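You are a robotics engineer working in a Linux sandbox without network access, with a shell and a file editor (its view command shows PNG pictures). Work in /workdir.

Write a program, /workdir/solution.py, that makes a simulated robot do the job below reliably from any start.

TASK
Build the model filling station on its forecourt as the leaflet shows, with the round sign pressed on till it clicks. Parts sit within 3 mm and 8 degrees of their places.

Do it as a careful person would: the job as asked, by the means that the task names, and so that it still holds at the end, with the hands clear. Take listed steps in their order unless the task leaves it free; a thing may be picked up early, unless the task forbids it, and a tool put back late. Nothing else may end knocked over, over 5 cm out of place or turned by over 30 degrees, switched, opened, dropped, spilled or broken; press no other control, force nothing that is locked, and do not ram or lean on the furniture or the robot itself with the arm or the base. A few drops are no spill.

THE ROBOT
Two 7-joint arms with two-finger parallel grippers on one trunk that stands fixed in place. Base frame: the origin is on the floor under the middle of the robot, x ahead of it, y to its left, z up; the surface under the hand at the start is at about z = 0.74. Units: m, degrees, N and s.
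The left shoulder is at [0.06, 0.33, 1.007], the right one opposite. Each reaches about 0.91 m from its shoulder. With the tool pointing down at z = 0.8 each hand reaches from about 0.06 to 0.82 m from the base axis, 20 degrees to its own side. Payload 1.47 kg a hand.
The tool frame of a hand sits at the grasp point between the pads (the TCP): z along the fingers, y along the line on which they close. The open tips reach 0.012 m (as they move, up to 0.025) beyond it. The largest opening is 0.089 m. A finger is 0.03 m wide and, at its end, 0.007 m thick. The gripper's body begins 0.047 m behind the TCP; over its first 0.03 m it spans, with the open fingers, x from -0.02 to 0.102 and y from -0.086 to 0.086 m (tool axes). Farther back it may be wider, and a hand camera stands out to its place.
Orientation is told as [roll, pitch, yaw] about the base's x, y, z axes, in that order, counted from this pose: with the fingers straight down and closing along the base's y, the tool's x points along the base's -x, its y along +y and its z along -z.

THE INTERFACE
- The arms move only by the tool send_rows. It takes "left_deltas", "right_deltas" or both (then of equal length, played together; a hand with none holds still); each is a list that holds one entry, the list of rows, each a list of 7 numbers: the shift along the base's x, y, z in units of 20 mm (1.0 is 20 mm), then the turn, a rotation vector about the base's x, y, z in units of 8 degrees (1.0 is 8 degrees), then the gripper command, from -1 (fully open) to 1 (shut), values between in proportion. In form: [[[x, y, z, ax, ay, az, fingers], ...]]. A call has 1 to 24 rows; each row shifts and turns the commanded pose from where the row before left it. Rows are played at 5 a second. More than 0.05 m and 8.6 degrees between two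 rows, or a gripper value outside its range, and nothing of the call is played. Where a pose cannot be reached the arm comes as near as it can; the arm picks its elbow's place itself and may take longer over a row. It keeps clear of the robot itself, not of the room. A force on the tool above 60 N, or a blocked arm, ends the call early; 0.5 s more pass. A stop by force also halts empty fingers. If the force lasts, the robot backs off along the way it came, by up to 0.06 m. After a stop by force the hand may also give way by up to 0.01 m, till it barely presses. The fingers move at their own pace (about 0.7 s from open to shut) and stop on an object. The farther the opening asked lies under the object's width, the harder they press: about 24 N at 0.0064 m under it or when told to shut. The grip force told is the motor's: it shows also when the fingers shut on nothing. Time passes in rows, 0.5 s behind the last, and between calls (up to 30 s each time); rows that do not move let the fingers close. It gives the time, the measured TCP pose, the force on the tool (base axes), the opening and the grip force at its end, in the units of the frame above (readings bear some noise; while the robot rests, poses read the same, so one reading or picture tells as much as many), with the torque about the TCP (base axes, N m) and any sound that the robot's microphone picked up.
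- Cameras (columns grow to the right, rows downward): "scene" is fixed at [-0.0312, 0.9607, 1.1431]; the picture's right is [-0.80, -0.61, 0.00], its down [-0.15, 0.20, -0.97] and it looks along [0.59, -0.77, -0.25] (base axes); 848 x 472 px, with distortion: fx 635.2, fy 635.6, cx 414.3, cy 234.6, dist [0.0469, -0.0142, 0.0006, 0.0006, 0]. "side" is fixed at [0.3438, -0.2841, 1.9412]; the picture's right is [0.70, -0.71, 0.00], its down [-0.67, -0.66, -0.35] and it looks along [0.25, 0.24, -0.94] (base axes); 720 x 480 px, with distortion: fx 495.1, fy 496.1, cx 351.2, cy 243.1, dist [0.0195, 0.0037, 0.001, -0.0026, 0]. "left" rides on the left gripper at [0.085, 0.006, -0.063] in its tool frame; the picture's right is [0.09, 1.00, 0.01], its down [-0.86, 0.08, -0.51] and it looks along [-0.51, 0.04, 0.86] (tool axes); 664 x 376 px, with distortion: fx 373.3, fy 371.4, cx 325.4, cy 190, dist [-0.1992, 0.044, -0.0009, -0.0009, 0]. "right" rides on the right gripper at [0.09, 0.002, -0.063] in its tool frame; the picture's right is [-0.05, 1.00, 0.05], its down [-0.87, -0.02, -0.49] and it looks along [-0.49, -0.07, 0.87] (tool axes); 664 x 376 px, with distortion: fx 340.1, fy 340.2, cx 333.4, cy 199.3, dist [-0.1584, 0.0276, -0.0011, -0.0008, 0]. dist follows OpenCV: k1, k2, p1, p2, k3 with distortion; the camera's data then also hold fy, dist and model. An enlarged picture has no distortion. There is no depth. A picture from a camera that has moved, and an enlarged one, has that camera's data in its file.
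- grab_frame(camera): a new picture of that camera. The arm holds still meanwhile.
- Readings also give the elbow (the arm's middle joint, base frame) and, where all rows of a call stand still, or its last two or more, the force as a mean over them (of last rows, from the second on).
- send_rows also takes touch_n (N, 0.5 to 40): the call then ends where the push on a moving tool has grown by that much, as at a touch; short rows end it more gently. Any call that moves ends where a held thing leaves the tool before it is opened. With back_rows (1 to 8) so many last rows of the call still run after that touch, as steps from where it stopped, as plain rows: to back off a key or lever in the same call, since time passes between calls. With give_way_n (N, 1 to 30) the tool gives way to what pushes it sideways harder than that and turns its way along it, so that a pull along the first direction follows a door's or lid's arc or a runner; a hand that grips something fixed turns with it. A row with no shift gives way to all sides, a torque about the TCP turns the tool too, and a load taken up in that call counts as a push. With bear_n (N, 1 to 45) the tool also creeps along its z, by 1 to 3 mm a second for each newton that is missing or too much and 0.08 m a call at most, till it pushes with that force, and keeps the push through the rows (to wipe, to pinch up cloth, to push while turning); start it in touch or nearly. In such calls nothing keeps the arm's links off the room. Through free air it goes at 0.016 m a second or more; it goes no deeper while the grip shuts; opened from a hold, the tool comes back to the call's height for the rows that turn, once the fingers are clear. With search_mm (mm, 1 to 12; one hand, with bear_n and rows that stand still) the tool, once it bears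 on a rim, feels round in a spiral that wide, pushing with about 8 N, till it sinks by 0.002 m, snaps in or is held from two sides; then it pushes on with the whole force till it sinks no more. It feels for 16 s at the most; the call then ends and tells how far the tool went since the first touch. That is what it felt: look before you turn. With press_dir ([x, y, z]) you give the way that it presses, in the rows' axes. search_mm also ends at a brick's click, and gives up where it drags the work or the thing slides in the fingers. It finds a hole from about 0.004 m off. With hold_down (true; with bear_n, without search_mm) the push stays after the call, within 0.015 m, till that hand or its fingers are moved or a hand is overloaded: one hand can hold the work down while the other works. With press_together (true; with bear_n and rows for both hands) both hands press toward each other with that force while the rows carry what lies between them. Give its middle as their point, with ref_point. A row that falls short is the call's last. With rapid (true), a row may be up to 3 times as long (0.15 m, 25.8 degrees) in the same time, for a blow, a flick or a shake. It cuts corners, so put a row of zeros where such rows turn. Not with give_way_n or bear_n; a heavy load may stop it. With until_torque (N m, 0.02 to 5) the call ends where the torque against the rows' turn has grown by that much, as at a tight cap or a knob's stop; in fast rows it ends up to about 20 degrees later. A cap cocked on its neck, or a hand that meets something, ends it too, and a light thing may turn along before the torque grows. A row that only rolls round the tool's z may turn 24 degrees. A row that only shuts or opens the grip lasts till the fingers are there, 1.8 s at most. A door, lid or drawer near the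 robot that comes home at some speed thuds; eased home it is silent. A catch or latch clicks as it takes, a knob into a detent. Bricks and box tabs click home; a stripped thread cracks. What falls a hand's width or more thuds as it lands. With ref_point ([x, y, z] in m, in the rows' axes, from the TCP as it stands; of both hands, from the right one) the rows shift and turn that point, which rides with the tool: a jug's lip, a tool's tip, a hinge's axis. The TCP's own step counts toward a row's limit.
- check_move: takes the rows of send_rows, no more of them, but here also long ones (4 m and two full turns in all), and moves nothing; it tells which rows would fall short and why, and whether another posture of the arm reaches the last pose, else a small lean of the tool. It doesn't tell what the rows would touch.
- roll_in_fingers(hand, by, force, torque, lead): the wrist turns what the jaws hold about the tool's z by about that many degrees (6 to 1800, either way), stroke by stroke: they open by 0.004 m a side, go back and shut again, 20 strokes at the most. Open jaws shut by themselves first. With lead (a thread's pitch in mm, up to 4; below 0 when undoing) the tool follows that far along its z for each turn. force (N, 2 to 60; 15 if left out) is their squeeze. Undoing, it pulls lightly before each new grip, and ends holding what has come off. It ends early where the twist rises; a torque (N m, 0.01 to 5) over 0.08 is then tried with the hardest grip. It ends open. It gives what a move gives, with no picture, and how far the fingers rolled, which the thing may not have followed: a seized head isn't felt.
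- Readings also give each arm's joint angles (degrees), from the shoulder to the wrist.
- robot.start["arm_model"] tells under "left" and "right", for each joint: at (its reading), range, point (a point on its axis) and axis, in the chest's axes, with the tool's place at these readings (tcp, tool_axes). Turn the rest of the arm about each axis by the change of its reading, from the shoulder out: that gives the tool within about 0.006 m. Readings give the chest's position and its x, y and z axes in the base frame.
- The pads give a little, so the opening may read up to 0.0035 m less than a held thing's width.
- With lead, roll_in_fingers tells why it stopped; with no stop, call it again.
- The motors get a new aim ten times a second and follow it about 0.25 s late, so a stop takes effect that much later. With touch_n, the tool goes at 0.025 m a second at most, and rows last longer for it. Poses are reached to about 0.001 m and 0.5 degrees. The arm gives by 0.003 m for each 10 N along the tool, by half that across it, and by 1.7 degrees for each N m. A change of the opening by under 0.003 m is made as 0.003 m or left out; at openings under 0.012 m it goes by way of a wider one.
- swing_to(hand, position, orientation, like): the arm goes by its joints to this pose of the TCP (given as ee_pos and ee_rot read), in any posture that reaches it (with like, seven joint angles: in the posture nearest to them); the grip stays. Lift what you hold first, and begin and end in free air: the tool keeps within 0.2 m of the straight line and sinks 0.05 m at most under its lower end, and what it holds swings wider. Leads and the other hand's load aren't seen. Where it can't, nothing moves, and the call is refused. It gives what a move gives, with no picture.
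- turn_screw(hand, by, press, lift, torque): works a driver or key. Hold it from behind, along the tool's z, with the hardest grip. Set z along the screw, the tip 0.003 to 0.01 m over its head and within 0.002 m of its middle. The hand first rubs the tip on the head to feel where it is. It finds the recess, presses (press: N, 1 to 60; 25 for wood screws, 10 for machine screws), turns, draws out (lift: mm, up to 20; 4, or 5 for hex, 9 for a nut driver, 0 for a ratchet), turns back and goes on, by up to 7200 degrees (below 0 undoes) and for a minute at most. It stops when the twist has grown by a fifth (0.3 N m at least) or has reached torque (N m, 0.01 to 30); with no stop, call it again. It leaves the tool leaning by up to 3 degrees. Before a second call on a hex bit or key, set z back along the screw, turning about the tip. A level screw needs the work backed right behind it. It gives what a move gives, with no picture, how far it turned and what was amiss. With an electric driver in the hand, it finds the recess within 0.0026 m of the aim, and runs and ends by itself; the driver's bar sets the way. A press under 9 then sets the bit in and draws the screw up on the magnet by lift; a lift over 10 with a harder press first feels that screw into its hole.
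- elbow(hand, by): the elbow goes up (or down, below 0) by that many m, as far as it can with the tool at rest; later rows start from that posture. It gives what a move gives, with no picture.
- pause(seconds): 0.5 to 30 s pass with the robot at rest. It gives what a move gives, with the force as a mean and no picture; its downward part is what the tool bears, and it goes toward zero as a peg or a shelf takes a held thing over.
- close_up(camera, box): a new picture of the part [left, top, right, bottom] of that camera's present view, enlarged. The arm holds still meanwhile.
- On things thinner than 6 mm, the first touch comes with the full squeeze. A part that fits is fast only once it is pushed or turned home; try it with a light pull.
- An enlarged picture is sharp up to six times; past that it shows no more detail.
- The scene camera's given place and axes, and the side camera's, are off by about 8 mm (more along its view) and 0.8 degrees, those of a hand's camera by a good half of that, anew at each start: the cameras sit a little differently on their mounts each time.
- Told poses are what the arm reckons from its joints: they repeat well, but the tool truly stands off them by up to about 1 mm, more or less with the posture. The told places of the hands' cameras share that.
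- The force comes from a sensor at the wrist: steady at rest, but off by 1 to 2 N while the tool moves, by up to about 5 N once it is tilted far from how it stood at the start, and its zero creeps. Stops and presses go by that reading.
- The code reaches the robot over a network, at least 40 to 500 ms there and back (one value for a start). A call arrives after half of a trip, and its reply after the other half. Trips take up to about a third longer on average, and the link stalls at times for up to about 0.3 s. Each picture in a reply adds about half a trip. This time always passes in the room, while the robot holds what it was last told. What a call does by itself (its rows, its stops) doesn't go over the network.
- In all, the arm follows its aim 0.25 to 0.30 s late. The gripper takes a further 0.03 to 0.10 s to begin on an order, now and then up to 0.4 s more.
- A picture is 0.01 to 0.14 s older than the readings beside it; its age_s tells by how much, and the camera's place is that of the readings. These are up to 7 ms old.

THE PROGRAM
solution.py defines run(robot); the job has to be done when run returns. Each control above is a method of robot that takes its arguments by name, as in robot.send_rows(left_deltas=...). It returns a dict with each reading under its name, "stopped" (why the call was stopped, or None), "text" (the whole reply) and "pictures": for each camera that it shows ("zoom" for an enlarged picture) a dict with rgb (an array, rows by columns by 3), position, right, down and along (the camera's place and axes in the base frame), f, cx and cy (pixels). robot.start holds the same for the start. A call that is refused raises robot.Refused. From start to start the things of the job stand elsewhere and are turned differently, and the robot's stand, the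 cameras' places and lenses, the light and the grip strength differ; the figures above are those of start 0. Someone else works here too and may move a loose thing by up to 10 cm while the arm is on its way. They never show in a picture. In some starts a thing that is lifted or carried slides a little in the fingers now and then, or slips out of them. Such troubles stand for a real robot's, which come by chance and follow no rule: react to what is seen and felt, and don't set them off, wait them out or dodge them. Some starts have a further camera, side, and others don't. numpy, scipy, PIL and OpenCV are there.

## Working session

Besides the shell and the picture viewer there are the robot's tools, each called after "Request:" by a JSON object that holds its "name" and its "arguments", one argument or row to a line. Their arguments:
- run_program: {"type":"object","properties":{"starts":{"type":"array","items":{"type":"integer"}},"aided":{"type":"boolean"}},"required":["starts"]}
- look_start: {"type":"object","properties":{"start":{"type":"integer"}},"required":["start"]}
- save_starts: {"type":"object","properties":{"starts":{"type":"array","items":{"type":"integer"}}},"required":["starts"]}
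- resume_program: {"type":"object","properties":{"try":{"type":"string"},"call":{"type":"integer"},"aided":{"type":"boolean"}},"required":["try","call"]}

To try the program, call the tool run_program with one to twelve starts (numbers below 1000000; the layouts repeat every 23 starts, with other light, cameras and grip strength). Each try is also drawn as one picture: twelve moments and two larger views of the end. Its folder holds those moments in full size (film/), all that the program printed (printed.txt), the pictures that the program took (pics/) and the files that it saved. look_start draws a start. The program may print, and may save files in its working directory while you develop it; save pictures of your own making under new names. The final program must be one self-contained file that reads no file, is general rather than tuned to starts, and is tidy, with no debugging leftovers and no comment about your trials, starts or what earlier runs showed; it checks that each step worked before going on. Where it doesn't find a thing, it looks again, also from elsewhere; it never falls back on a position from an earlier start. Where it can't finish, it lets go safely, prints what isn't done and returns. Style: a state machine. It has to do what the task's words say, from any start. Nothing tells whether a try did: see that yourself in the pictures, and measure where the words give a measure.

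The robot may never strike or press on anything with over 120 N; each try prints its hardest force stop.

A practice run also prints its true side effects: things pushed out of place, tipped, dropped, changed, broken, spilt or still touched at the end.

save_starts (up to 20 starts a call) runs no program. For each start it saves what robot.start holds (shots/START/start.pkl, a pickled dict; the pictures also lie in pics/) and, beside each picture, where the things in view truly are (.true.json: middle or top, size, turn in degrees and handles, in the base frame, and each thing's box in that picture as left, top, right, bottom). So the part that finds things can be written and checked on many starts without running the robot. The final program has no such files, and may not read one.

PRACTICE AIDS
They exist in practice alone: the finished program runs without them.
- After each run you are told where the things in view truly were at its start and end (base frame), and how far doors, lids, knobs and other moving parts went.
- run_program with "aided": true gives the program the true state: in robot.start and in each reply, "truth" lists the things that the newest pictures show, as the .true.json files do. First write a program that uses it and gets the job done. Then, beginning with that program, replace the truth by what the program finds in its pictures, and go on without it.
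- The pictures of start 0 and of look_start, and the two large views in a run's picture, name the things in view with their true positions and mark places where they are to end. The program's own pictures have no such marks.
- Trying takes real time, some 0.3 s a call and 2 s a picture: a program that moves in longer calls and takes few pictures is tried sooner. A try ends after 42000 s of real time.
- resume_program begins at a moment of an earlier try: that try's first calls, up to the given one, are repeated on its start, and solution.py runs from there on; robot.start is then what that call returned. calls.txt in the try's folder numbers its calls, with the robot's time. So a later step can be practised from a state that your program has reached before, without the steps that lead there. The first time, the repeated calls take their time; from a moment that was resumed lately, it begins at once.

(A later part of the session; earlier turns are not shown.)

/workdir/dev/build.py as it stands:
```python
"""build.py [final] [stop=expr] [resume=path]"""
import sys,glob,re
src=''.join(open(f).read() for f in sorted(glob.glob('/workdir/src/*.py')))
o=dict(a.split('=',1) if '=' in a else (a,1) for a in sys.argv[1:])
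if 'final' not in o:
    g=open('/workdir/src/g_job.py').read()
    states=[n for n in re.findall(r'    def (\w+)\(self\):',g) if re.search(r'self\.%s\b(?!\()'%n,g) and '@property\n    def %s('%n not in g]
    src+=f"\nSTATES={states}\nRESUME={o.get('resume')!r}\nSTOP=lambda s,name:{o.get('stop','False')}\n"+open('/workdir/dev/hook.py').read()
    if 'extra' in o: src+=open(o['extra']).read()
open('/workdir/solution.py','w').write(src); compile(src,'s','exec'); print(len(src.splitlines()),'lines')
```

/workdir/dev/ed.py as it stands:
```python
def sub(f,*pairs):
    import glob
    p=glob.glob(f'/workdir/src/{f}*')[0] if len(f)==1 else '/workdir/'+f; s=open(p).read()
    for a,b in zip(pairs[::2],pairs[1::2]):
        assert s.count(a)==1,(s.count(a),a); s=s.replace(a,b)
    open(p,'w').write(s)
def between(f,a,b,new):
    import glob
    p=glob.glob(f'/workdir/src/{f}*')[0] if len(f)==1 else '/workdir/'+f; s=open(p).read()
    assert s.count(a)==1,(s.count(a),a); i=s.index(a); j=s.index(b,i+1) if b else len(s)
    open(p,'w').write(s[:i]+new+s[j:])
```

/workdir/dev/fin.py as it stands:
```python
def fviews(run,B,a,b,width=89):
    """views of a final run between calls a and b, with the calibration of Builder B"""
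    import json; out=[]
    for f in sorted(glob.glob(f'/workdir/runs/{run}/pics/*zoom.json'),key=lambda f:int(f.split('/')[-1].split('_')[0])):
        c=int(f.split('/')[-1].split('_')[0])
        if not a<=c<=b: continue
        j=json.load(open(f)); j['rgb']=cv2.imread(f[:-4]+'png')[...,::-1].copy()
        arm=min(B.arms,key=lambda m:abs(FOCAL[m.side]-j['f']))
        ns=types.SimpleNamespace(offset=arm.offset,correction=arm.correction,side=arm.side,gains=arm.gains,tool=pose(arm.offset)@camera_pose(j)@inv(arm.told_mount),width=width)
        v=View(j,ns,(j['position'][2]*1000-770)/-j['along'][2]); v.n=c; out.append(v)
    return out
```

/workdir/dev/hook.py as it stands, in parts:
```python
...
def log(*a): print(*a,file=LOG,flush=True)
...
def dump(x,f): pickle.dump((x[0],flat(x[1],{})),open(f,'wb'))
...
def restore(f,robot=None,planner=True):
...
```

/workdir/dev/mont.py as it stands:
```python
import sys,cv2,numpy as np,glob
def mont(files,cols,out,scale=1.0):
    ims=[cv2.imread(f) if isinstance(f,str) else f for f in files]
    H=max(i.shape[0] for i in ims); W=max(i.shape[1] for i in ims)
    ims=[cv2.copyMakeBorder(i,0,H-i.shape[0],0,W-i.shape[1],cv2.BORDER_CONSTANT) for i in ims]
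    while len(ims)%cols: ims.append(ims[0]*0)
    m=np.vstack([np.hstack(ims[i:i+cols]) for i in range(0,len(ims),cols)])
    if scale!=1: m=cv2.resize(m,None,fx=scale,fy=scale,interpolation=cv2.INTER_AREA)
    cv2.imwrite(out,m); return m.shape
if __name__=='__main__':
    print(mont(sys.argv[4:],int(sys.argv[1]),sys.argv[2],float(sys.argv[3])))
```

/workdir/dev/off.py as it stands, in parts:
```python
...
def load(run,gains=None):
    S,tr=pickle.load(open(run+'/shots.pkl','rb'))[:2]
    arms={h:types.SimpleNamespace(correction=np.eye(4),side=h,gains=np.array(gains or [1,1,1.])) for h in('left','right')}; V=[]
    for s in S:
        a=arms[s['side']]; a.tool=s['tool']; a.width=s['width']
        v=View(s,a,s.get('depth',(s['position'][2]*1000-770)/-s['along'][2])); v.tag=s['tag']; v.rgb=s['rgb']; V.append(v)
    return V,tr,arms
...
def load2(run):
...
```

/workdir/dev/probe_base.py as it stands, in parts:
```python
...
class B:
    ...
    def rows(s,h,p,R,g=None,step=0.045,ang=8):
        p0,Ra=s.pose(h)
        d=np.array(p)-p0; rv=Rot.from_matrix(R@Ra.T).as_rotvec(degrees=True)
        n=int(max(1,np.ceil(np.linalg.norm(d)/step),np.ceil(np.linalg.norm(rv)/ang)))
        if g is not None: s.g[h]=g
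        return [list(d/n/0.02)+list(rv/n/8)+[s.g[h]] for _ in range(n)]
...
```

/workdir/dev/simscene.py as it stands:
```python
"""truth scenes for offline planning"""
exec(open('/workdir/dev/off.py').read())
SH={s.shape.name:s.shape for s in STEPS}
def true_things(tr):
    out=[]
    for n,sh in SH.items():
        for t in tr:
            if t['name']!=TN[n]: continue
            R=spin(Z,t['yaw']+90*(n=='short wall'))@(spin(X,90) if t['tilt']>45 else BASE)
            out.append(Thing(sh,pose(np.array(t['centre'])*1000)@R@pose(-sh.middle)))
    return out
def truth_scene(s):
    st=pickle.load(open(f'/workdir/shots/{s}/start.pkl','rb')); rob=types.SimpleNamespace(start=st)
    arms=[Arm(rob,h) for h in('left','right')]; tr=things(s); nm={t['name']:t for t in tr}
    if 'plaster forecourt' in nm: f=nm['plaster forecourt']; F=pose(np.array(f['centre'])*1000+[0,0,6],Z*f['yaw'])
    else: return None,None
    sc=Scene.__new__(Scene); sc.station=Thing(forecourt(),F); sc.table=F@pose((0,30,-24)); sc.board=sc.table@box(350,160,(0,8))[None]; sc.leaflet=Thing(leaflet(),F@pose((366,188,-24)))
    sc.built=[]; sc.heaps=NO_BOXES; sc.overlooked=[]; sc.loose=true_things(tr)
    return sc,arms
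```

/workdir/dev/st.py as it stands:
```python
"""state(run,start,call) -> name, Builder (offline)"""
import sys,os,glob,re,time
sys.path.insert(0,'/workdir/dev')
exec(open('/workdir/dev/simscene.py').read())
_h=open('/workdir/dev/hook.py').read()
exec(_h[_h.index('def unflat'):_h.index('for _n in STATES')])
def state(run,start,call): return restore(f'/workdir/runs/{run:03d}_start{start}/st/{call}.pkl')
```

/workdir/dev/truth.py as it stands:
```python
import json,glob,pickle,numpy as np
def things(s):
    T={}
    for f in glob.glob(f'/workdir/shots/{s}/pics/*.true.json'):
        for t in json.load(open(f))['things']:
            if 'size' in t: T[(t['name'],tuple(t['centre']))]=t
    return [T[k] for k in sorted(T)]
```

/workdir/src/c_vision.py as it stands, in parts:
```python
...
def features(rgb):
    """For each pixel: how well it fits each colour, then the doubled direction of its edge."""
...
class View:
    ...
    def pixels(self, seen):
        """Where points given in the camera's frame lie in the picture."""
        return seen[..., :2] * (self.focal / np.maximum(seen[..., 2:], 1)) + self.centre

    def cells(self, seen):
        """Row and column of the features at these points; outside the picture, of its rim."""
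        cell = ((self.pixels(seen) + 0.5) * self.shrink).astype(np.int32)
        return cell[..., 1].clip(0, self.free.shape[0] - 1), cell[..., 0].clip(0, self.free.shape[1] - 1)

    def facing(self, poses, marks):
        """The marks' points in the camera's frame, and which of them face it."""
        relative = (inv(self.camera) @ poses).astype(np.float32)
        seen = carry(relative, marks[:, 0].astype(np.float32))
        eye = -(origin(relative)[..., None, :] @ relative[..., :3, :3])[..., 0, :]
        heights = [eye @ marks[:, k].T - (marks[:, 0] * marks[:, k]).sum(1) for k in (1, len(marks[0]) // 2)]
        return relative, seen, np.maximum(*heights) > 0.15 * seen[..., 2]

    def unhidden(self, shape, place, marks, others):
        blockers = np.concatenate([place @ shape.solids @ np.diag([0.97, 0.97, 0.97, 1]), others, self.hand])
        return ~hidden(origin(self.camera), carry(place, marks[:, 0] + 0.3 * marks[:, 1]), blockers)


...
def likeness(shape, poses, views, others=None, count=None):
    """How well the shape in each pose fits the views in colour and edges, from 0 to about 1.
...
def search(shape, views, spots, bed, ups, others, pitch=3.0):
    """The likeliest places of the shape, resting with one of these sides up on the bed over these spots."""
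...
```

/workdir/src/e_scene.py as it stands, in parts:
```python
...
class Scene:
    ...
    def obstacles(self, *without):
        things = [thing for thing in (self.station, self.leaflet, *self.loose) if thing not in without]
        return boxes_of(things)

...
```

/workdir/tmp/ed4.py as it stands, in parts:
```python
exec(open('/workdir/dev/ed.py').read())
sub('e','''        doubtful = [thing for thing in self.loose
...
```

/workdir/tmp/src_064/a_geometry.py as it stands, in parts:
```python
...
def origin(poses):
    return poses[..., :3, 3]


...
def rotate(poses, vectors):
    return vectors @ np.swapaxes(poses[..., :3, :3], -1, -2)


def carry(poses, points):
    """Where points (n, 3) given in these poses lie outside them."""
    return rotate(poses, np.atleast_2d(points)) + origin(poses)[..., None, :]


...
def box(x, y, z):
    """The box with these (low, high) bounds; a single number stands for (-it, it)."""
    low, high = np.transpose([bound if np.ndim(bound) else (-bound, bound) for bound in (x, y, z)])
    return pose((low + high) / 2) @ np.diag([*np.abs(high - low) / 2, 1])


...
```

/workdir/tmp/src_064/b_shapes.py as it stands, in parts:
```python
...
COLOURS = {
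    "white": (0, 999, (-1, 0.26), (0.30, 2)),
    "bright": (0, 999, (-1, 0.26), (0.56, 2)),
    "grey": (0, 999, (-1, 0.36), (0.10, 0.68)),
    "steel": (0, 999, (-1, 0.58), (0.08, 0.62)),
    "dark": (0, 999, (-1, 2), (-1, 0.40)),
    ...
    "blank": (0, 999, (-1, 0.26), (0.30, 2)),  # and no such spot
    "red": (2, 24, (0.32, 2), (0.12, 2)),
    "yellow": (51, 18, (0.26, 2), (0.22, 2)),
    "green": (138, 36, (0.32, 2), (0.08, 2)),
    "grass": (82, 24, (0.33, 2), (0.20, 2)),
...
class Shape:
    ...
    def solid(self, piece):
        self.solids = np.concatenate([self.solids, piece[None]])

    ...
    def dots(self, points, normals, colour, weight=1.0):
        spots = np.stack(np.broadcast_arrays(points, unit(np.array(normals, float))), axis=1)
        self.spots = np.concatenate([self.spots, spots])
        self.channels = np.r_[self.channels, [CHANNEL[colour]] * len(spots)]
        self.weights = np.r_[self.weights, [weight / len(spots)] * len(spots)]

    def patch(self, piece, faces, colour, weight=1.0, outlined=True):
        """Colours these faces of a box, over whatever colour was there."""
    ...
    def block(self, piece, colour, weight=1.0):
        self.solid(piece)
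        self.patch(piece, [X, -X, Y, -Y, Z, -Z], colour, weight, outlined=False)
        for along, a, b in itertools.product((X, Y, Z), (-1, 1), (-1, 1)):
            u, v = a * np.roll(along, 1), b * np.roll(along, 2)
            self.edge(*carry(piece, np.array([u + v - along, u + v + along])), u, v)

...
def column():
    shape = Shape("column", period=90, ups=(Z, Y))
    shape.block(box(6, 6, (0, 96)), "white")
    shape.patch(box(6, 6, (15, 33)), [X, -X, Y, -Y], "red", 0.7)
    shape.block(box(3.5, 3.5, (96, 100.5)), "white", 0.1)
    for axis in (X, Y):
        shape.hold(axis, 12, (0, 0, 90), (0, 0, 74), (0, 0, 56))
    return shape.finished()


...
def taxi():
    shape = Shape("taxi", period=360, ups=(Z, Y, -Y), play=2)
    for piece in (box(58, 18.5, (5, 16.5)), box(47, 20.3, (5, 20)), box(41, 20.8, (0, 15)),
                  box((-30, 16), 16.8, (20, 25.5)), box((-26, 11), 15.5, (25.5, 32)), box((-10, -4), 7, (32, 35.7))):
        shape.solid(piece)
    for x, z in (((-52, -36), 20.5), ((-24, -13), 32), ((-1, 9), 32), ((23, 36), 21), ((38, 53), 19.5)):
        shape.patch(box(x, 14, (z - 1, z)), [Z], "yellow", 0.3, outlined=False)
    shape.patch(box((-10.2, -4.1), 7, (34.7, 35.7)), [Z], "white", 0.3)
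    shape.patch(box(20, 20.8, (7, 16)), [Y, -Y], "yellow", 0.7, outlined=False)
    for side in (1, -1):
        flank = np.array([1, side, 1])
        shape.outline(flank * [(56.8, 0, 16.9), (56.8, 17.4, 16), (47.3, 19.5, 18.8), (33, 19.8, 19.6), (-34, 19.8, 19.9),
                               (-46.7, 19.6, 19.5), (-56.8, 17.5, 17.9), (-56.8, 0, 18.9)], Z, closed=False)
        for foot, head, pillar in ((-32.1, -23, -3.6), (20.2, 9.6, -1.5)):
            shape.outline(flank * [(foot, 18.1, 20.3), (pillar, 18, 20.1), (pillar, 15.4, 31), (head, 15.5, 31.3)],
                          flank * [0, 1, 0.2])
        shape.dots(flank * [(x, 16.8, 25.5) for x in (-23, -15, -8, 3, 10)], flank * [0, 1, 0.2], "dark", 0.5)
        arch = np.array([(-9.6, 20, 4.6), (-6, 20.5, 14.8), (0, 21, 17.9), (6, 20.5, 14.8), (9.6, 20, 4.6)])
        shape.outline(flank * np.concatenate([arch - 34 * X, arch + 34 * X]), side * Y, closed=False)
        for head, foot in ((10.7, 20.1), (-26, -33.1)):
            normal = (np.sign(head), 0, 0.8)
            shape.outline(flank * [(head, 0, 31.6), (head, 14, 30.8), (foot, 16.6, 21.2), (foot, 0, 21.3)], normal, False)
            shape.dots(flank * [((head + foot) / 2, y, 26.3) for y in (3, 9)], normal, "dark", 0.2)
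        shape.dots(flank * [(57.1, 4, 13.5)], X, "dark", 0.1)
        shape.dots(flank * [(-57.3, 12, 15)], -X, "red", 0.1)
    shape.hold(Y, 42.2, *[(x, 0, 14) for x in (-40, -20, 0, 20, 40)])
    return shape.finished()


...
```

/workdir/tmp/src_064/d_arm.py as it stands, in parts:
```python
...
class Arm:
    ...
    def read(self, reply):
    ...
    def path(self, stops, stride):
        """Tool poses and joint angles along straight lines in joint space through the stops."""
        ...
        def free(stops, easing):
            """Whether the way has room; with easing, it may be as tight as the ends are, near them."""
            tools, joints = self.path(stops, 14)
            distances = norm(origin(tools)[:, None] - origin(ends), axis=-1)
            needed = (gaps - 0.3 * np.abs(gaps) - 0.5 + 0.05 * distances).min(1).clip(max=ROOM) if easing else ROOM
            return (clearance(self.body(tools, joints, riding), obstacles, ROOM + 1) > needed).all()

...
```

View /workdir/tmp/m.png

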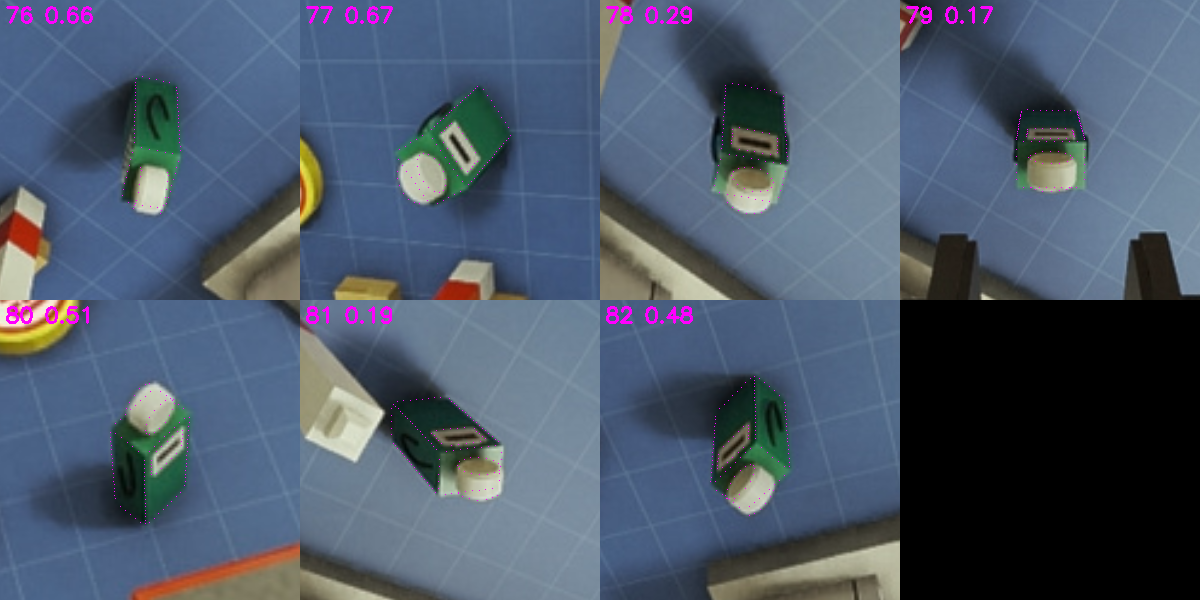

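```bash
cd /workdir && export OMP_NUM_THREADS=1; ls runs | wc -l; ls runs/*/shots.pkl | wc -l; python3 - <<'E'
import glob,re,collections
first=collections.defaultdict(dict); app=collections.defaultdict(dict)
for f in sorted(glob.glob('/workdir/runs/0[3-6]*/log.txt')):
    r,s=re.search(r'(\d+)_start(\d+)',f).groups()
    if int(r)<44: continue
    L=open(f).read()
    if not L.startswith('== unfold'): continue
    m=re.search(r'   review .*\n((?:     .*\n)+)',L)
    if m:
        for n,sc in re.findall(r'     ([a-z ]+) (\d\.\d\d)',m[1]): first[n][s]=(float(sc),f'{int(r)}:{s}')
    for c,n,p,sc in re.findall(r'== approach call (\d+).*\n(?:   [#p].*\n)*   locate ([a-z ]+) \[(\d+)\] (\d\.\d\d).*\n== choose',L): app[n][(s,c)]=(float(sc),f'{int(r)}:{s}@{c}p{p}')
for n in first: print(n,len(first[n]),sorted(first[n].values())[:6])
for n in app: print('A',n,sorted(app[n].values())[-8:])
E
```

```text
172
146
canopy 50 [(0.57, '46:1021'), (0.62, '45:1017'), (0.64, '45:1018'), (0.64, '50:1031'), (0.65, '54:2411'), (0.66, '45:1019')]
long wall 50 [(0.56, '44:1016'), (0.59, '65:2412'), (0.6, '65:2417'), (0.61, '44:1013'), (0.61, '53:1039'), (0.64, '52:1033')]
shop front 50 [(0.42, '54:2405'), (0.51, '57:1043'), (0.56, '45:1020'), (0.62, '52:1035'), (0.65, '44:1013'), (0.66, '50:1029')]
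roof 50 [(0.49, '57:1043'), (0.49, '65:2412'), (0.62, '53:1041'), (0.68, '44:1016'), (0.68, '45:1015'), (0.69, '54:2396')]
taxi 50 [(0.5, '46:1024'), (0.52, '57:1043'), (0.54, '65:2412'), (0.54, '65:2419'), (0.56, '55:2394'), (0.59, '54:2396')]
column 50 [(0.32, '44:1013'), (0.32, '46:1025'), (0.32, '54:2402'), (0.33, '52:1036'), (0.33, '64:2415'), (0.36, '64:1059')]
short wall 50 [(0.45, '65:2417'), (0.52, '46:1021'), (0.52, '55:2399'), (0.53, '57:1043'), (0.55, '46:1024'), (0.55, '50:1029')]
red pump 50 [(0.48, '52:1037'), (0.5, '44:1016'), (0.5, '65:2419'), (0.52, '50:1032'), (0.52, '55:2394'), (0.54, '44:1014')]
green pump 50 [(0.41, '49:1028'), (0.43, '55:2399'), (0.43, '57:1043'), (0.44, '52:1035'), (0.45, '45:1020'), (0.47, '52:1036')]
sign 50 [(0.47, '54:2402'), (0.59, '44:1013'), (0.61, '55:2399'), (0.61, '57:1043'), (0.62, '49:1028'), (0.62, '52:1036')]
pole 50 [(0.28, '52:1034'), (0.39, '53:1040'), (0.49, '55:2399'), (0.5, '50:1031'), (0.51, '45:1020'), (0.51, '53:1042')]
A red pump [(0.28, '44:1012@286p69')]
A column [(0.11, '50:1032@587p140'), (0.12, '44:1013@399p97'), (0.12, '50:1032@536p128'), (0.14, '53:1038@347p85'), (0.17, '54:2411@741p184'), (0.19, '44:1013@349p85'), (0.2, '44:1014@773p203'), (0.24, '44:1012@471p105')]
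A green pump [(0.16, '65:2419@334p79'), (0.22, '44:1015@326p77'), (0.23, '53:1039@323p77')]
A taxi [(0.01, '64:2412@1074p300'), (0.02, '44:1015@587p133'), (0.02, '64:2412@1088p304'), (0.02, '64:2412@964p261'), (0.35, '54:2405@766p172')]
A pole [(0.11, '54:2411@1142p292'), (0.15, '45:1018@457p109'), (0.16, '53:1041@461p109'), (0.21, '55:2394@953p215'), (0.28, '50:1030@963p228'), (0.3, '55:2394@1043p241'), (0.31, '55:2394@1063p249'), (0.36, '55:2394@1054p245')]
A shop front [(0.06, '46:1022@629p189'), (0.31, '50:1032@282p70'), (0.35, '46:1025@357p98'), (0.35, '54:2402@443p104'), (0.75, '52:1037@239p59')]
A long wall [(0.06, '49:1027@338p92'), (0.42, '49:1027@454p134')]
A roof [(0.01, '55:2394@500p113'), (0.06, '52:1036@251p61')]
A short wall [(0.21, '54:2396@499p156'), (0.28, '55:2404@591p137'), (0.42, '54:2411@446p109')]
A sign [(0.87, '64:2415@512p117')]
```

```bash
cd /workdir && export OMP_NUM_THREADS=1; cat > dev/colstat.py <<'E'
"""collects HSV of every visible spot of the first-survey parts in stored runs -> tmp/col.pkl"""
exec(open('/workdir/dev/st.py').read())
out={}
for f in sorted(glob.glob('/workdir/runs/0[4-6]*/log.txt')):
    r,s=re.search(r'(\d+)_start(\d+)',f).groups(); L=open(f).read(); m=re.search(r'== choose call (\d+)',L)
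    if int(r)<44 or not L.startswith('== unfold') or not m or not os.path.exists(f[:-7]+'shots.pkl'): continue
    c=int(m[1]); V,S,tr,calls,start=load2(f'{r}_start{s}'); _,B=restore(f[:-7]+f'st/{c}.pkl',planner=False); sc=B.scene
    vs=[V[i] for i,x in enumerate(S) if x['tag']=='survey' and x['call']<=c]
    for v in vs: arm=B.arms[v.arm.side=='right']; v.arm.correction=arm.correction; v.arm.offset=arm.offset
    for i,T in enumerate(sc.loose):
        sh=T.shape; o=sc.obstacles(T); rows=[]; E=[]
        for v in vs:
            _,seen,fa=v.facing(T.place,sh.spots); fa=fa&v.unhidden(sh,T.place,sh.spots,o)&(v.free[v.cells(seen)]>0)
            p=np.int32(v.pixels(seen)+.5).clip(0,v.size-1); hsv=cv2.cvtColor(np.float32(v.rgb[p[:,1],p[:,0]]*v.arm.gains/255)[None],cv2.COLOR_RGB2HSV)[0]
            rows.append(np.c_[sh.channels,sh.weights,v.features[(*v.cells(seen),sh.channels)],hsv,sh.spots[:,0]][fa])
        R=np.concatenate(rows); out[(s,sh.name,i if sh.name in('column','short wall') else 0)]=(f'{int(r)}:{s}',likeness(sh,T.place[None],vs,o)[0],R)
pickle.dump(out,open('/workdir/tmp/col.pkl','wb'))
E
timeout 570 python3 dev/colstat.py; cat > tmp/t6.py <<'E'
exec(open('/workdir/dev/off.py').read())
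D=pickle.load(open('/workdir/tmp/col.pkl','rb')); names=list(COLOURS)
for n in dict.fromkeys(k[1] for k in D):
    items=[v for k,v in D.items() if k[1]==n]
    for ch in sorted(set(np.concatenate([v[2][:,0] for v in items]).astype(int))):
        res=[]
        for a,s,R in items:
            Q=R[R[:,0]==ch]
            if len(Q)>3:
                bad=Q[Q[:,2]<.5]; h=(bad[:,3]+60)%360-60
                res.append((round(float(np.average(Q[:,2],weights=Q[:,1])),2),a,[int(np.median(h)),*np.median(bad[:,4:6],0).round(2).tolist()] if len(bad) else 0))
        res.sort(); print(n,names[ch],'med',res[len(res)//2][0],res[:3])
R=np.concatenate([v[2] for k,v in D.items() if k[1]=='column'])
for z in np.unique(R[:,8].round(1)): Q=R[R[:,8].round(1)==z]; print(z,names[int(Q[0,0])],round(Q[:,1].sum()/R[:,1].sum(),2),Q[:,2].mean().round(2))
E
python3 tmp/t6.py
```

```text
canopy white med 0.98 [(0.86, '53:1042', [25, 0.1, 0.23]), (0.9, '45:1019', [35, 0.15, 0.22]), (0.9, '54:2411', [38, 0.28, 0.26])]
canopy blank med 1.0 [(0.96, '53:1040', 0), (0.99, '46:1026', 0), (0.99, '50:1029', 0)]
canopy red med 0.51 [(0.17, '65:2416', [-3, 0.18, 0.57]), (0.28, '50:1031', [-9, 0.14, 0.7]), (0.33, '55:2404', [-1, 0.2, 0.64])]
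shop front white med 0.95 [(0.75, '54:2405', [35, 0.31, 0.59]), (0.83, '46:1025', [27, 0.27, 0.48]), (0.88, '44:1012', [22, 0.29, 0.33])]
shop front opening med 1.0 [(0.96, '44:1016', [177, 0.02, 0.57]), (0.97, '50:1030', 0), (0.98, '54:2402', 0)]
shop front blank med 1.0 [(0.33, '54:2405', [39, 0.29, 0.61]), (0.56, '57:1043', [33, 0.03, 0.71]), (0.65, '55:2399', 0)]
shop front red med 0.9 [(0.54, '46:1023', [30, 0.23, 0.43]), (0.59, '57:1043', [11, 0.14, 0.67]), (0.64, '50:1032', [-2, 0.2, 0.56])]
long wall white med 0.94 [(0.85, '55:2399', [38, 0.28, 0.53]), (0.86, '50:1030', [26, 0.3, 0.48]), (0.86, '54:2405', [25, 0.29, 0.45])]
long wall opening med 1.0 [(0.97, '65:2417', 0), (0.99, '45:1015', 0), (0.99, '50:1027', 0)]
long wall red med 0.83 [(0.43, '65:2417', [15, 0.22, 0.59]), (0.44, '44:1016', [-6, 0.16, 0.51]), (0.51, '44:1013', [0, 0.28, 0.53])]
roof white med 0.81 [(0.54, '52:1034', [25, 0.18, 0.18]), (0.62, '52:1033', [22, 0.24, 0.22]), (0.63, '64:2415', [39, 0.25, 0.22])]
roof grey med 0.99 [(0.23, '65:2412', [32, 0.11, 0.73]), (0.63, '57:1043', [19, 0.09, 0.7]), (0.76, '55:2394', [40, 0.14, 0.7])]
roof red med 0.81 [(0.66, '50:1031', [-20, 0.27, 0.78]), (0.67, '53:1041', [-12, 0.16, 0.72]), (0.71, '45:1015', [-5, 0.16, 0.85])]
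taxi white med 1.0 [(0.94, '45:1019', [55, 0.27, 0.64]), (0.94, '55:2399', 0), (0.96, '52:1034', 0)]
taxi dark med 0.84 [(0.54, '65:2412', [31, 0.38, 0.5]), (0.62, '57:1043', [44, 0.65, 0.52]), (0.62, '65:2416', [39, 0.57, 0.64])]
taxi red med 0.03 [(0.0, '44:1013', [46, 0.76, 0.57]), (0.0, '44:1016', [40, 0.55, 0.79]), (0.0, '52:1035', [40, 0.81, 0.53])]
taxi yellow med 0.89 [(0.65, '65:2419', [53, 0.15, 0.74]), (0.67, '54:2396', [59, 0.11, 0.86]), (0.72, '45:1020', [44, 0.2, 0.74])]Traceback (most recent call last):
  File "/workdir/tmp/t6.py", line 12, in <module>
    res.sort(); print(n,names[ch],'med',res[len(res)//2][0],res[:3])
    ~~~~~~~~^^
TypeError: '<' not supported between instances of 'list' and 'int'
```

```bash
cd /workdir && export OMP_NUM_THREADS=1; sed -i 's/res.sort();/res.sort(key=lambda r:r[0]);/' tmp/t6.py; python3 tmp/t6.py | tail -n +18
```

```text
column white med 0.92 [(0.65, '55:2399', [42, 0.46, 0.55]), (0.71, '55:2408', [37, 0.45, 0.52]), (0.72, '50:1030', [34, 0.33, 0.63])]
column red med 0.93 [(0.7, '65:2416', [16, 0.1, 0.68]), (0.71, '65:2412', [3, 0.23, 0.92]), (0.72, '64:2412', [2, 0.19, 0.92])]
short wall white med 0.93 [(0.74, '55:2399', [39, 0.29, 0.45]), (0.8, '46:1021', [29, 0.28, 0.32]), (0.8, '49:1028', [28, 0.32, 0.32])]
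short wall red med 0.85 [(0.45, '57:1043', [6, 0.17, 0.71]), (0.52, '65:2419', [-2, 0.24, 0.61]), (0.56, '53:1042', [3, 0.27, 0.55])]
green pump white med 0.97 [(0.8, '55:2408', [19, 0.15, 0.27]), (0.81, '54:2396', [22, 0.28, 0.52]), (0.86, '53:1040', [18, 0.47, 0.47])]
green pump green med 0.8 [(0.62, '55:2399', [185, 0.44, 0.21]), (0.64, '49:1028', [132, 0.41, 0.14]), (0.7, '57:1043', [186, 0.42, 0.24])]
red pump white med 0.95 [(0.72, '46:1022', [39, 0.33, 0.58]), (0.85, '52:1034', [-10, 0.27, 0.29]), (0.85, '53:1040', [-1, 0.33, 0.77])]
red pump red med 0.91 [(0.69, '44:1016', [-25, 0.64, 0.23]), (0.73, '44:1012', [-26, 0.63, 0.25]), (0.73, '50:1032', [-26, 0.41, 0.24])]
sign white med 0.99 [(0.8, '54:2402', [20, 0.38, 0.63]), (0.88, '46:1022', [24, 0.56, 0.52]), (0.94, '64:2414', [46, 0.33, 0.81])]
sign red med 0.65 [(0.43, '44:1013', [27, 0.35, 0.59]), (0.46, '53:1041', [28, 0.58, 0.59]), (0.46, '55:2408', [27, 0.39, 0.62])]
sign yellow med 0.89 [(0.7, '54:2402', [25, 0.55, 0.38]), (0.73, '64:2415', [30, 0.6, 0.36]), (0.74, '49:1028', [31, 0.55, 0.39])]
pole steel med 0.95 [(0.75, '53:1040', [33, 0.17, 0.67]), (0.84, '50:1030', [222, 0.1, 0.79]), (0.84, '57:1043', [41, 0.39, 0.67])]
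9.6 white 0.13 0.67
18.0 red 0.15 0.91
24.0 red 0.15 0.96
30.0 red 0.14 0.88
48.0 white 0.11 0.97
67.2 white 0.11 0.98
86.4 white 0.11 0.98
98.2 white 0.05 0.99
100.5 white 0.03 1.0
```

```bash
cd /workdir && export OMP_NUM_THREADS=1; cat > tmp/t7.py <<'E'
exec(open('/workdir/dev/st.py').read())
import collections
G=collections.defaultdict(list)
for a in '44:1013 46:1025 54:2402 52:1036 64:2415 64:1059 65:2417 65:2419 53:1040'.split():
    r,s=map(int,a.split(':')); d=f'/workdir/runs/{r:03d}_start{s}/'; c=int(re.search(r'== choose call (\d+)',open(d+'log.txt').read())[1])
    V,S,tr,calls,start=load2(f'{r:03d}_start{s}'); _,B=restore(d+f'st/{c}.pkl',planner=False); sc=B.scene
    vs=[V[i] for i,x in enumerate(S) if x['tag']=='survey' and x['call']<=c]
    for v in vs: arm=B.arms[v.arm.side=='right']; v.arm.correction=arm.correction; v.arm.offset=arm.offset
    sh=SH['column']; e=sh.edges
    for T in [t for t in sc.loose if t.shape is sh]:
        o=sc.obstacles(T); per=[]
        for v in vs:
            rel,seen,shown=v.facing(T.place,e); cell=v.cells(seen); shown=shown&(v.free[cell]>0)&v.unhidden(sh,T.place,e,o)
            al=rotate(rel,e[:,3]); a_,b_=(al[...,k]*seen[...,2]-seen[...,k]*al[...,2] for k in (0,1))
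            ag=(v.features[(*cell,-2)]*(a_*a_-b_*b_)+v.features[(*cell,-1)]*2*a_*b_)/(a_*a_+b_*b_+100)
            eye=carry(inv(T.place),origin(v.camera))[0]-e[:,0]; both=((eye*e[:,1]).sum(1)>0)&((eye*e[:,2]).sum(1)>0)
            for i in np.nonzero(shown)[0]:
                z=e[i,0,2]; pin=np.abs(e[i,0,:2]).max()<4; flat=(e[i,1]==e[i,2]).all()
                G[('pin' if pin else 'band' if flat else 'body','long' if abs(e[i,3,2])>.5 else round(z),'inner' if both[i] else 'sil')].append(ag[i])
            if shown.sum()>20: per.append((round(float(ag[shown].mean()),2),int(seen[:,2].mean())))
        print(a,round(float(T.score),2),per)
n=sum(map(len,G.values()))
for k in sorted(G,key=str): print(k,round(len(G[k])/n,2),np.mean(G[k]).round(2))
print(np.mean(np.concatenate(list(G.values()))))
E
python3 tmp/t7.py
```

```text
44:1013 0.54 [(0.22, 555), (0.36, 267), (0.41, 248), (0.29, 351), (0.67, 232)]
44:1013 0.41 [(0.32, 568), (0.42, 253), (0.29, 254), (0.24, 341), (0.45, 239)]
46:1025 0.5 [(0.35, 446), (0.42, 221), (0.42, 255), (0.33, 262), (0.14, 385)]
46:1025 0.42 [(0.38, 462), (0.42, 238), (0.42, 241), (0.3, 270), (0.34, 179)]
54:2402 0.65 [(0.42, 383), (0.52, 226), (0.44, 263), (0.44, 252), (0.54, 308), (0.26, 317)]
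54:2402 0.53 [(0.54, 384), (0.46, 221), (0.32, 257), (0.29, 269)]
52:1036 0.46 [(0.27, 510), (0.39, 230), (0.22, 238), (0.42, 273), (0.25, 401)]
52:1036 0.36 [(0.23, 519), (0.28, 245), (0.32, 237), (0.33, 274), (0.29, 313), (0.21, 392)]
64:2415 0.51 [(0.24, 555), (0.47, 260), (0.39, 227), (0.33, 258), (0.48, 228)]
64:2415 0.39 [(0.29, 494), (0.17, 539), (0.4, 277), (0.37, 210), (0.32, 249)]
64:1059 0.54 [(0.45, 265), (0.37, 237), (0.28, 364), (0.62, 269)]
64:1059 0.42 [(0.42, 250), (0.31, 244), (0.25, 349), (0.28, 339), (0.41, 281)]
65:2417 0.58 [(0.34, 543), (0.43, 245), (0.44, 240), (0.34, 260), (0.38, 338), (0.61, 158)]
65:2417 0.5 [(0.2, 497), (0.3, 221), (0.35, 277), (0.31, 250), (0.49, 312)]
65:2419 0.58 [(0.36, 265), (0.48, 239), (0.38, 280), (0.49, 296)]
65:2419 0.56 [(0.45, 253), (0.41, 262), (0.44, 286), (0.67, 188), (0.36, 281), (0.2, 502)]
53:1040 0.62 [(0.51, 369), (0.24, 690), (0.46, 389), (0.44, 206), (0.44, 273), (0.4, 305), (0.5, 368)]
53:1040 0.53 [(0.54, 391), (0.17, 753), (0.36, 436), (0.38, 246), (0.37, 251), (0.36, 273), (0.35, 334)]
('band', 'long', 'inner') 0.18 0.32
('band', 15, 'inner') 0.05 0.52
('band', 33, 'inner') 0.05 0.55
('body', 'long', 'inner') 0.15 0.36
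('body', 'long', 'sil') 0.25 0.48
('body', 0, 'sil') 0.06 0.38
('body', 96, 'inner') 0.05 0.16
('body', 96, 'sil') 0.04 0.45
('pin', 'long', 'inner') 0.02 0.06
('pin', 'long', 'sil') 0.03 0.03
('pin', 100, 'inner') 0.04 0.11
('pin', 100, 'sil') 0.04 0.3
('pin', 96, 'sil') 0.03 0.17
0.35861281627662306
```

```bash
cd /workdir && export OMP_NUM_THREADS=1; cat > tmp/e.py <<'E'
exec(open('/workdir/dev/ed.py').read())
sub('b','"red": (2, 24,','"red": (-4, 30,','"green": (138, 36,','"green": (147, 45,',
'''    shape.block(box(3.5, 3.5, (96, 100.5)), "white", 0.1)
''','''    shape.solid(box(3.5, 3.5, (96, 100.5)))
    shape.patch(shape.solids[-1], [Z], "white", 0.1)
''','''        shape.dots(flank * [(-57.3, 12, 15)], -X, "red", 0.1)
''','')
E
python3 tmp/e.py; timeout 575 python3 dev/conf.py 55:2399 52:1036 44:1016 65:2419
```

```text
55:2399 97s (on roof ['roof']) can 79/31 lon 77/0 roo 90/0 tax 88/5 col 42/14 sho 52/16 red 49/3 sig 61/0 pol 49/24 
52:1036 107s can 84/27 lon 82/0 roo 96/20 tax 81/0 col 37/26 sho 71/21 red 58/17 sig 64/0 (on roof []) pol 66/32 
44:1016 105s (on taxi []) can 80/46 lon 61/0 roo 77/15 tax 77/0 col 64/14 sho 58/23 red 69/16 sig 78/5 pol 63/12 
65:2419 83s (on short wall []) can 74/31 lon 76/0 roo 98/0 tax 55/7 col 59/10 sho 58/18 red 60/16 sig 72/7 (on column []) pol 67/30 
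```

```bash
cd /workdir && export OMP_NUM_THREADS=1; python3 tmp/t3.py | grep "(0, 0, 0)"; timeout 540 python3 dev/conf.py 57:1043 52:1034 35:52 54:2405
```

```text
680 (0, 0, 0) 0.014 0.082 0.03 [0.3 0.4] [0.3 0.4]
680 (0, 0, 0) 0.014 0.099 0.024 [0.2 0.7] [0.2 0.7]
691 (0, 0, 0) 0.014 0.127 0.03 [0.4 0.6] [0.4 0.6]
691 (0, 0, 0) 0.042 0.115 0.072 [0.1 1.3] [0.1 1.3]
703 (0, 0, 0) 0.014 0.091 0.03 [0.3 0.5] [0.3 0.5]
703 (0, 0, 0) 0.014 0.1 0.024 [0.1 1. ] [0.1 1. ]
57:1043 94s (on roof ['roof']) can 74/48 lon 54/0 roo 65/6 tax 56/8 col 57/17 (on short wall ['shop front']) sho 53/54 red 57/12 sig 79/15 pol 59/22 
52:1034 90s can 82/0 lon 77/0 roo 78/0 tax 90/0 col 45/11 sho 68/18 red 63/14 sig 74/0 pol 61/29 DIFF pole 454 0.61 [534. 237. 788.] 
35:52 114s (on canopy []) can 84/47 lon 64/0 roo 71/0 tax 45/0 col 48/14 (on shop front ['shop front']) sho 56/51 red 70/17 sig 81/0 pol 65/16 
54:2405 118s (on canopy []) can 81/53 lon 66/0 roo 94/0 tax 76/8 col 48/16 (on column []) sho 57/32 red 64/13 sig 68/6 pol 63/21 
```

```bash
cd /workdir && python3 dev/build.py final && rm -rf tmp/src_066 && cp -r src tmp/src_066 && cp solution.py tmp/solution_final_066.py && cat dev/chk.py
```

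```text
2339 lines
"""reads lines 'start: x y z yaw; ...' in the order of the truth list; fits the forecourt and prints the worst errors"""
import sys,numpy as np,itertools
N='front long short short roof red green col col canopy pole taxi sign'.split()
G=np.array([(82,36,28),(82,80,28),(31,58,28),(133,58,28),(82,58,71.2),(-60,-12,25.5),(-20,-12,25.5),(-100,-12,40.3),(20,-12,40.3),(-40,-12,92),(118,-62,37.8),(-40,-66,14.5),(118,-62,108.5)],float)
PER=np.array([360,180,180,180,180,180,180,90,90,180,180,360,180])
for l in sys.stdin:
    if ':' not in l: continue
    s,r=l.split(':'); T=np.array([[float(x) for x in p.split()] for p in r.split(';')]); best=None
    for a,b in itertools.product(([2,3],[3,2]),([7,8],[8,7])):
        g=G.copy(); g[[2,3]]=G[a]; g[[7,8]]=G[b]
        p,q=(x[:,0]+1j*x[:,1] for x in (g-g.mean(0),T-T.mean(0))); w=(q*p.conj()).sum(); w/=abs(w)
        dz=T[:,2]-g[:,2]; dz-=np.median(dz); e=np.hypot(abs(q-w*p),dz); da=abs((T[:,3]-np.degrees(np.angle(w))+PER/2)%PER-PER/2)
        if best is None or e.max()<best[0]: best=(e.max(),N[e.argmax()],da.max(),N[da.argmax()],T[12,2]-T[10,2])
    print(s,'worst %.1f mm (%s), %.1f deg (%s), sign over pole %.0f'%best)
```

Request:
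{"name": "run_program", "arguments": {
  "starts": [1063,1064,1065,1066,1067]
}}

```text
start 1063: the program ran to its end; ended at 1222 s after 676 calls; force stops 0; side effects: none; picture: runs/066_start1063/film.png
truly, at the start (base frame, m): shop front middle [0.67, 0.26, 0.79], turned 97.0 degrees; long shop wall middle [0.774, 0.272, 0.79], turned 97.0 degrees; short shop wall middle [0.717, 0.306, 0.79], turned -173.0 degrees; short shop wall middle [0.727, 0.226, 0.79], turned -173.0 degrees; shop roof middle [0.584, 0.227, 0.762], turned -45.0 degrees; red fuel pump middle [0.738, -0.281, 0.782], turned -89.0 degrees; green fuel pump middle [0.706, -0.189, 0.782], turned 21.0 degrees; canopy column middle [0.801, -0.178, 0.803], turned 7.0 degrees; canopy column middle [0.805, -0.257, 0.803], turned 81.0 degrees; station canopy middle [0.6, -0.276, 0.758], turned 82.0 degrees; sign pole middle [0.833, -0.307, 0.802], turned 93.0 degrees; model taxi middle [0.463, 0.193, 0.765], turned 121.0 degrees; round sign middle [0.701, -0.257, 0.759], turned 161.0 degrees; plaster forecourt middle [0.651, -0.006, 0.762], turned -83.0 degrees
truly, at the end (base frame, m): shop front middle [0.696, -0.083, 0.796], turned -83.0 degrees; long shop wall middle [0.74, -0.078, 0.796], turned 97.0 degrees; short shop wall middle [0.724, -0.131, 0.796], turned -83.0 degrees; short shop wall middle [0.712, -0.029, 0.796], turned -83.0 degrees; shop roof middle [0.718, -0.08, 0.84], turned 97.0 degrees; red fuel pump middle [0.63, 0.052, 0.794], turned -83.0 degrees; green fuel pump middle [0.635, 0.012, 0.794], turned 97.0 degrees; canopy column middle [0.641, -0.028, 0.809], turned 97.0 degrees; canopy column middle [0.625, 0.092, 0.809], turned -173.0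 degrees; station canopy middle [0.633, 0.032, 0.86], turned -83.0 degrees; sign pole middle [0.603, -0.131, 0.806], turned 97.0 degrees; model taxi middle [0.58, 0.024, 0.783], turned -83.0 degrees; round sign middle [0.603, -0.131, 0.877], turned 98.0 degrees
bring: stopped in row 5 (right hand): the held thing left the tool; the commanded pose is now the measured one
The filling station is built.

start 1064: the program ran to its end; ended at 1037 s after 593 calls; force stops 0; side effects: none; picture: runs/066_start1064/film.png
truly, at the start (base frame, m): shop front middle [0.748, 0.317, 0.796], turned 87.0 degrees; long shop wall middle [0.65, 0.323, 0.796], turned 91.0 degrees; short shop wall middle [0.687, 0.371, 0.796], turned -167.0 degrees; short shop wall middle [0.702, 0.295, 0.796], turned 169.0 degrees; shop roof middle [0.592, 0.306, 0.767], turned -98.0 degrees; red fuel pump middle [0.683, -0.197, 0.787], turned -2.0 degrees; green fuel pump middle [0.689, -0.152, 0.787], turned -25.0 degrees; canopy column middle [0.781, -0.154, 0.808], turned -75.0 degrees; canopy column middle [0.805, -0.193, 0.808], turned 93.0 degrees; station canopy middle [0.569, -0.218, 0.764], turned 120.0 degrees; sign pole middle [0.786, -0.237, 0.808], turned 80.0 degrees; model taxi middle [0.424, 0.284, 0.767], turned 70.0 degrees; round sign middle [0.686, -0.272, 0.764], turned -85.0 degrees; plaster forecourt middle [0.64, 0.059, 0.768], turned -85.0 degrees; blue project board middle [0.669, 0.062, 0.76], turned -85.0 degrees
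truly, at the end (base frame, m): shop front middle [0.682, -0.02, 0.802], turned -85.0 degrees; long shop wall middle [0.726, -0.016, 0.802], turned -85.0 degrees; short shop wall middle [0.709, -0.068, 0.802], turned 95.0 degrees; short shop wall middle [0.7, 0.033, 0.802], turned 95.0 degrees; shop roof middle [0.705, -0.018, 0.845], turned -85.0 degrees; red fuel pump middle [0.623, 0.118, 0.799], turned -85.0 degrees; green fuel pump middle [0.626, 0.078, 0.799], turned 95.0 degrees; canopy column middle [0.619, 0.158, 0.814], turned -85.0 degrees; canopy column middle [0.629, 0.038, 0.814], turned -175.0 degrees; station canopy middle [0.624, 0.098, 0.866], turned 95.0 degrees; sign pole middle [0.587, -0.063, 0.812], turned 95.0 degrees; model taxi middle [0.571, 0.093, 0.788], turned -85.0 degrees; round sign middle [0.587, -0.063, 0.882], turned 95.0 degrees
The filling station is built.

start 1065: the program ran to its end; ended at 2004 s after 1008 calls; force stops 0; side effects: none; picture: runs/066_start1065/film.png
truly, at the start (base frame, m): shop front middle [0.457, -0.324, 0.792], turned 77.0 degrees; long shop wall middle [0.577, -0.356, 0.792], turned 82.0 degrees; short shop wall middle [0.519, -0.388, 0.792], turned -8.0 degrees; short shop wall middle [0.51, -0.291, 0.792], turned -13.0 degrees; shop roof middle [0.663, -0.368, 0.763], turned 94.0 degrees; red fuel pump middle [0.634, 0.103, 0.783], turned 122.0 degrees; green fuel pump middle [0.661, 0.185, 0.783], turned 72.0 degrees; canopy column middle [0.552, 0.125, 0.804], turned -98.0 degrees; canopy column middle [0.585, 0.181, 0.804], turned 117.0 degrees; station canopy middle [0.765, 0.104, 0.76], turned 141.0 degrees; sign pole middle [0.568, 0.234, 0.804], turned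 -98.0 degrees; model taxi middle [0.75, -0.459, 0.766], turned 121.0 degrees; round sign middle [0.612, 0.217, 0.76], turned -114.0 degrees; club t-shirt middle [0.366, -0.093, 0.783], its own corners (two of the hem, then the upper outer ends) [[0.384, -0.014, 0.748], [0.39, -0.096, 0.747], [0.268, -0.098, 0.749], [0.441, -0.045, 0.75]], the middle of its top edge [0.302, -0.178, 0.747], 17% lying open; blue project board middle [0.635, -0.1, 0.756], turned 82.0 degrees; plaster forecourt middle [0.665, -0.104, 0.764], turned 82.0 degrees
truly, at the end (base frame, m): shop front middle [0.64, -0.017, 0.798], turned 82.0 degrees; long shop wall middle [0.597, -0.011, 0.798], turned 82.0 degrees; short shop wall middle [0.625, 0.037, 0.798], turned 82.0 degrees; short shop wall middle [0.611, -0.065, 0.798], turned 82.0 degrees; shop roof middle [0.618, -0.014, 0.841], turned 82.0 degrees; red fuel pump middle [0.667, -0.165, 0.795], turned 82.0 degrees; green fuel pump middle [0.674, -0.125, 0.795], turned 82.0 degrees; canopy column middle [0.662, -0.205, 0.81], turned 82.0 degrees; canopy column middle [0.679, -0.085, 0.81], turned 172.0 degrees; station canopy middle [0.67, -0.145, 0.862], turned 82.0 degrees; sign pole middle [0.743, 0.004, 0.808], turned 82.0 degrees; model taxi middle [0.724, -0.153, 0.784], turned 81.0 degrees; round sign middle [0.743, 0.004, 0.878], turned 81.0 degrees; model filling station leaflet middle [0.435, 0.299, 0.878], turned 81.0 degrees
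bring: stopped in row 4 (right hand): the held thing left the tool; the commanded pose is now the measured one
bring: stopped in row 4 (right hand): the held thing left the tool; the commanded pose is now the measured one
bring: stopped in row 8 (right hand): the force on the tool changed by as much as was asked; the commanded pose now lies on the row's line, as far along as the tool got
The filling station is built.

start 1066: the program ran to its end; ended at 1106 s after 611 calls; force stops 0; side effects: none; picture: runs/066_start1066/film.png
truly, at the start (base frame, m): shop front middle [0.761, 0.245, 0.793], turned 90.0 degrees; long shop wall middle [0.673, 0.237, 0.793], turned 93.0 degrees; short shop wall middle [0.729, 0.27, 0.793], turned -168.0 degrees; short shop wall middle [0.708, 0.206, 0.793], turned 180.0 degrees; shop roof middle [0.576, 0.265, 0.765], turned -80.0 degrees; red fuel pump middle [0.643, -0.25, 0.785], turned -162.0 degrees; green fuel pump middle [0.674, -0.272, 0.785], turned 171.0 degrees; canopy column middle [0.73, -0.223, 0.806], turned 78.0 degrees; canopy column middle [0.731, -0.263, 0.806], turned 82.0 degrees; station canopy middle [0.469, -0.239, 0.761], turned -48.0 degrees; sign pole middle [0.764, -0.339, 0.805], turned 93.0 degrees; model taxi middle [0.466, 0.218, 0.768], turned -131.0 degrees; round sign middle [0.595, -0.349, 0.762], turned 150.0 degrees
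truly, at the end (base frame, m): shop front middle [0.64, -0.099, 0.799], turned -90.0 degrees; long shop wall middle [0.685, -0.099, 0.799], turned 90.0 degrees; short shop wall middle [0.663, -0.15, 0.799], turned -90.0 degrees; short shop wall middle [0.663, -0.047, 0.799], turned -90.0 degrees; shop roof middle [0.663, -0.099, 0.843], turned 90.0 degrees; red fuel pump middle [0.592, 0.044, 0.797], turned -90.0 degrees; green fuel pump middle [0.592, 0.003, 0.797], turned -90.0 degrees; canopy column middle [0.593, -0.037, 0.812], turned 180.0 degrees; canopy column middle [0.593, 0.084, 0.812], turned 90.0 degrees; station canopy middle [0.593, 0.024, 0.863], turned 90.0 degrees; sign pole middle [0.542, -0.134, 0.809], turned 90.0 degrees; model taxi middle [0.539, 0.024, 0.786], turned -91.0 degrees; round sign middle [0.542, -0.134, 0.88], turned 90.0 degrees
The filling station is built.

start 1067: the program ran to its end; ended at 1430 s after 756 calls; force stops 0; side effects: none; picture: runs/066_start1067/film.png
truly, at the start (base frame, m): shop front middle [0.518, -0.218, 0.78], turned 85.0 degrees; long shop wall middle [0.588, -0.205, 0.78], turned 86.0 degrees; short shop wall middle [0.549, -0.252, 0.78], turned -8.0 degrees; short shop wall middle [0.56, -0.173, 0.78], turned -8.0 degrees; shop roof middle [0.667, -0.24, 0.751], turned -115.0 degrees; red fuel pump middle [0.709, 0.313, 0.771], turned 95.0 degrees; green fuel pump middle [0.668, 0.239, 0.771], turned 141.0 degrees; canopy column middle [0.583, 0.238, 0.792], turned -106.0 degrees; canopy column middle [0.588, 0.316, 0.792], turned -100.0 degrees; station canopy middle [0.846, 0.253, 0.748], turned 0.0 degrees; sign pole middle [0.622, 0.376, 0.792], turned -117.0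 degrees; model taxi middle [0.756, -0.291, 0.758], turned -102.0 degrees; round sign middle [0.664, 0.387, 0.747], turned 30.0 degrees; model filling station leaflet middle [0.462, 0.435, 0.867], turned 82.0 degrees; club t-shirt middle [0.394, 0.042, 0.771], its own corners (two of the hem, then the upper outer ends) [[0.412, 0.121, 0.736], [0.418, 0.039, 0.735], [0.296, 0.037, 0.737], [0.469, 0.091, 0.738]], the middle of its top edge [0.33, -0.043, 0.736], 17% lying open; blue project board middle [0.663, 0.037, 0.744], turned 82.0 degrees
truly, at the end (base frame, m): shop front middle [0.669, 0.119, 0.786], turned 82.0 degrees; long shop wall middle [0.625, 0.125, 0.786], turned -98.0 degrees; short shop wall middle [0.64, 0.071, 0.786], turned 82.0 degrees; short shop wall middle [0.654, 0.172, 0.786], turned 82.0 degrees; shop roof middle [0.648, 0.122, 0.829], turned 82.0 degrees; red fuel pump middle [0.696, -0.029, 0.783], turned 82.0 degrees; green fuel pump middle [0.702, 0.011, 0.783], turned -98.0 degrees; canopy column middle [0.691, -0.068, 0.798], turned -98.0 degrees; canopy column middle [0.708, 0.051, 0.798], turned 82.0 degrees; station canopy middle [0.7, -0.008, 0.85], turned -98.0 degrees; sign pole middle [0.771, 0.14, 0.796], turned -99.0 degrees; model taxi middle [0.753, -0.017, 0.772], turned 81.0 degrees; round sign middle [0.771, 0.14, 0.866], turned 82.0 degrees; model filling station leaflet middle [0.462, 0.435, 0.867], turned 82.0 degrees
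drag: there is no way to get at the canopy
The filling station is built.
```

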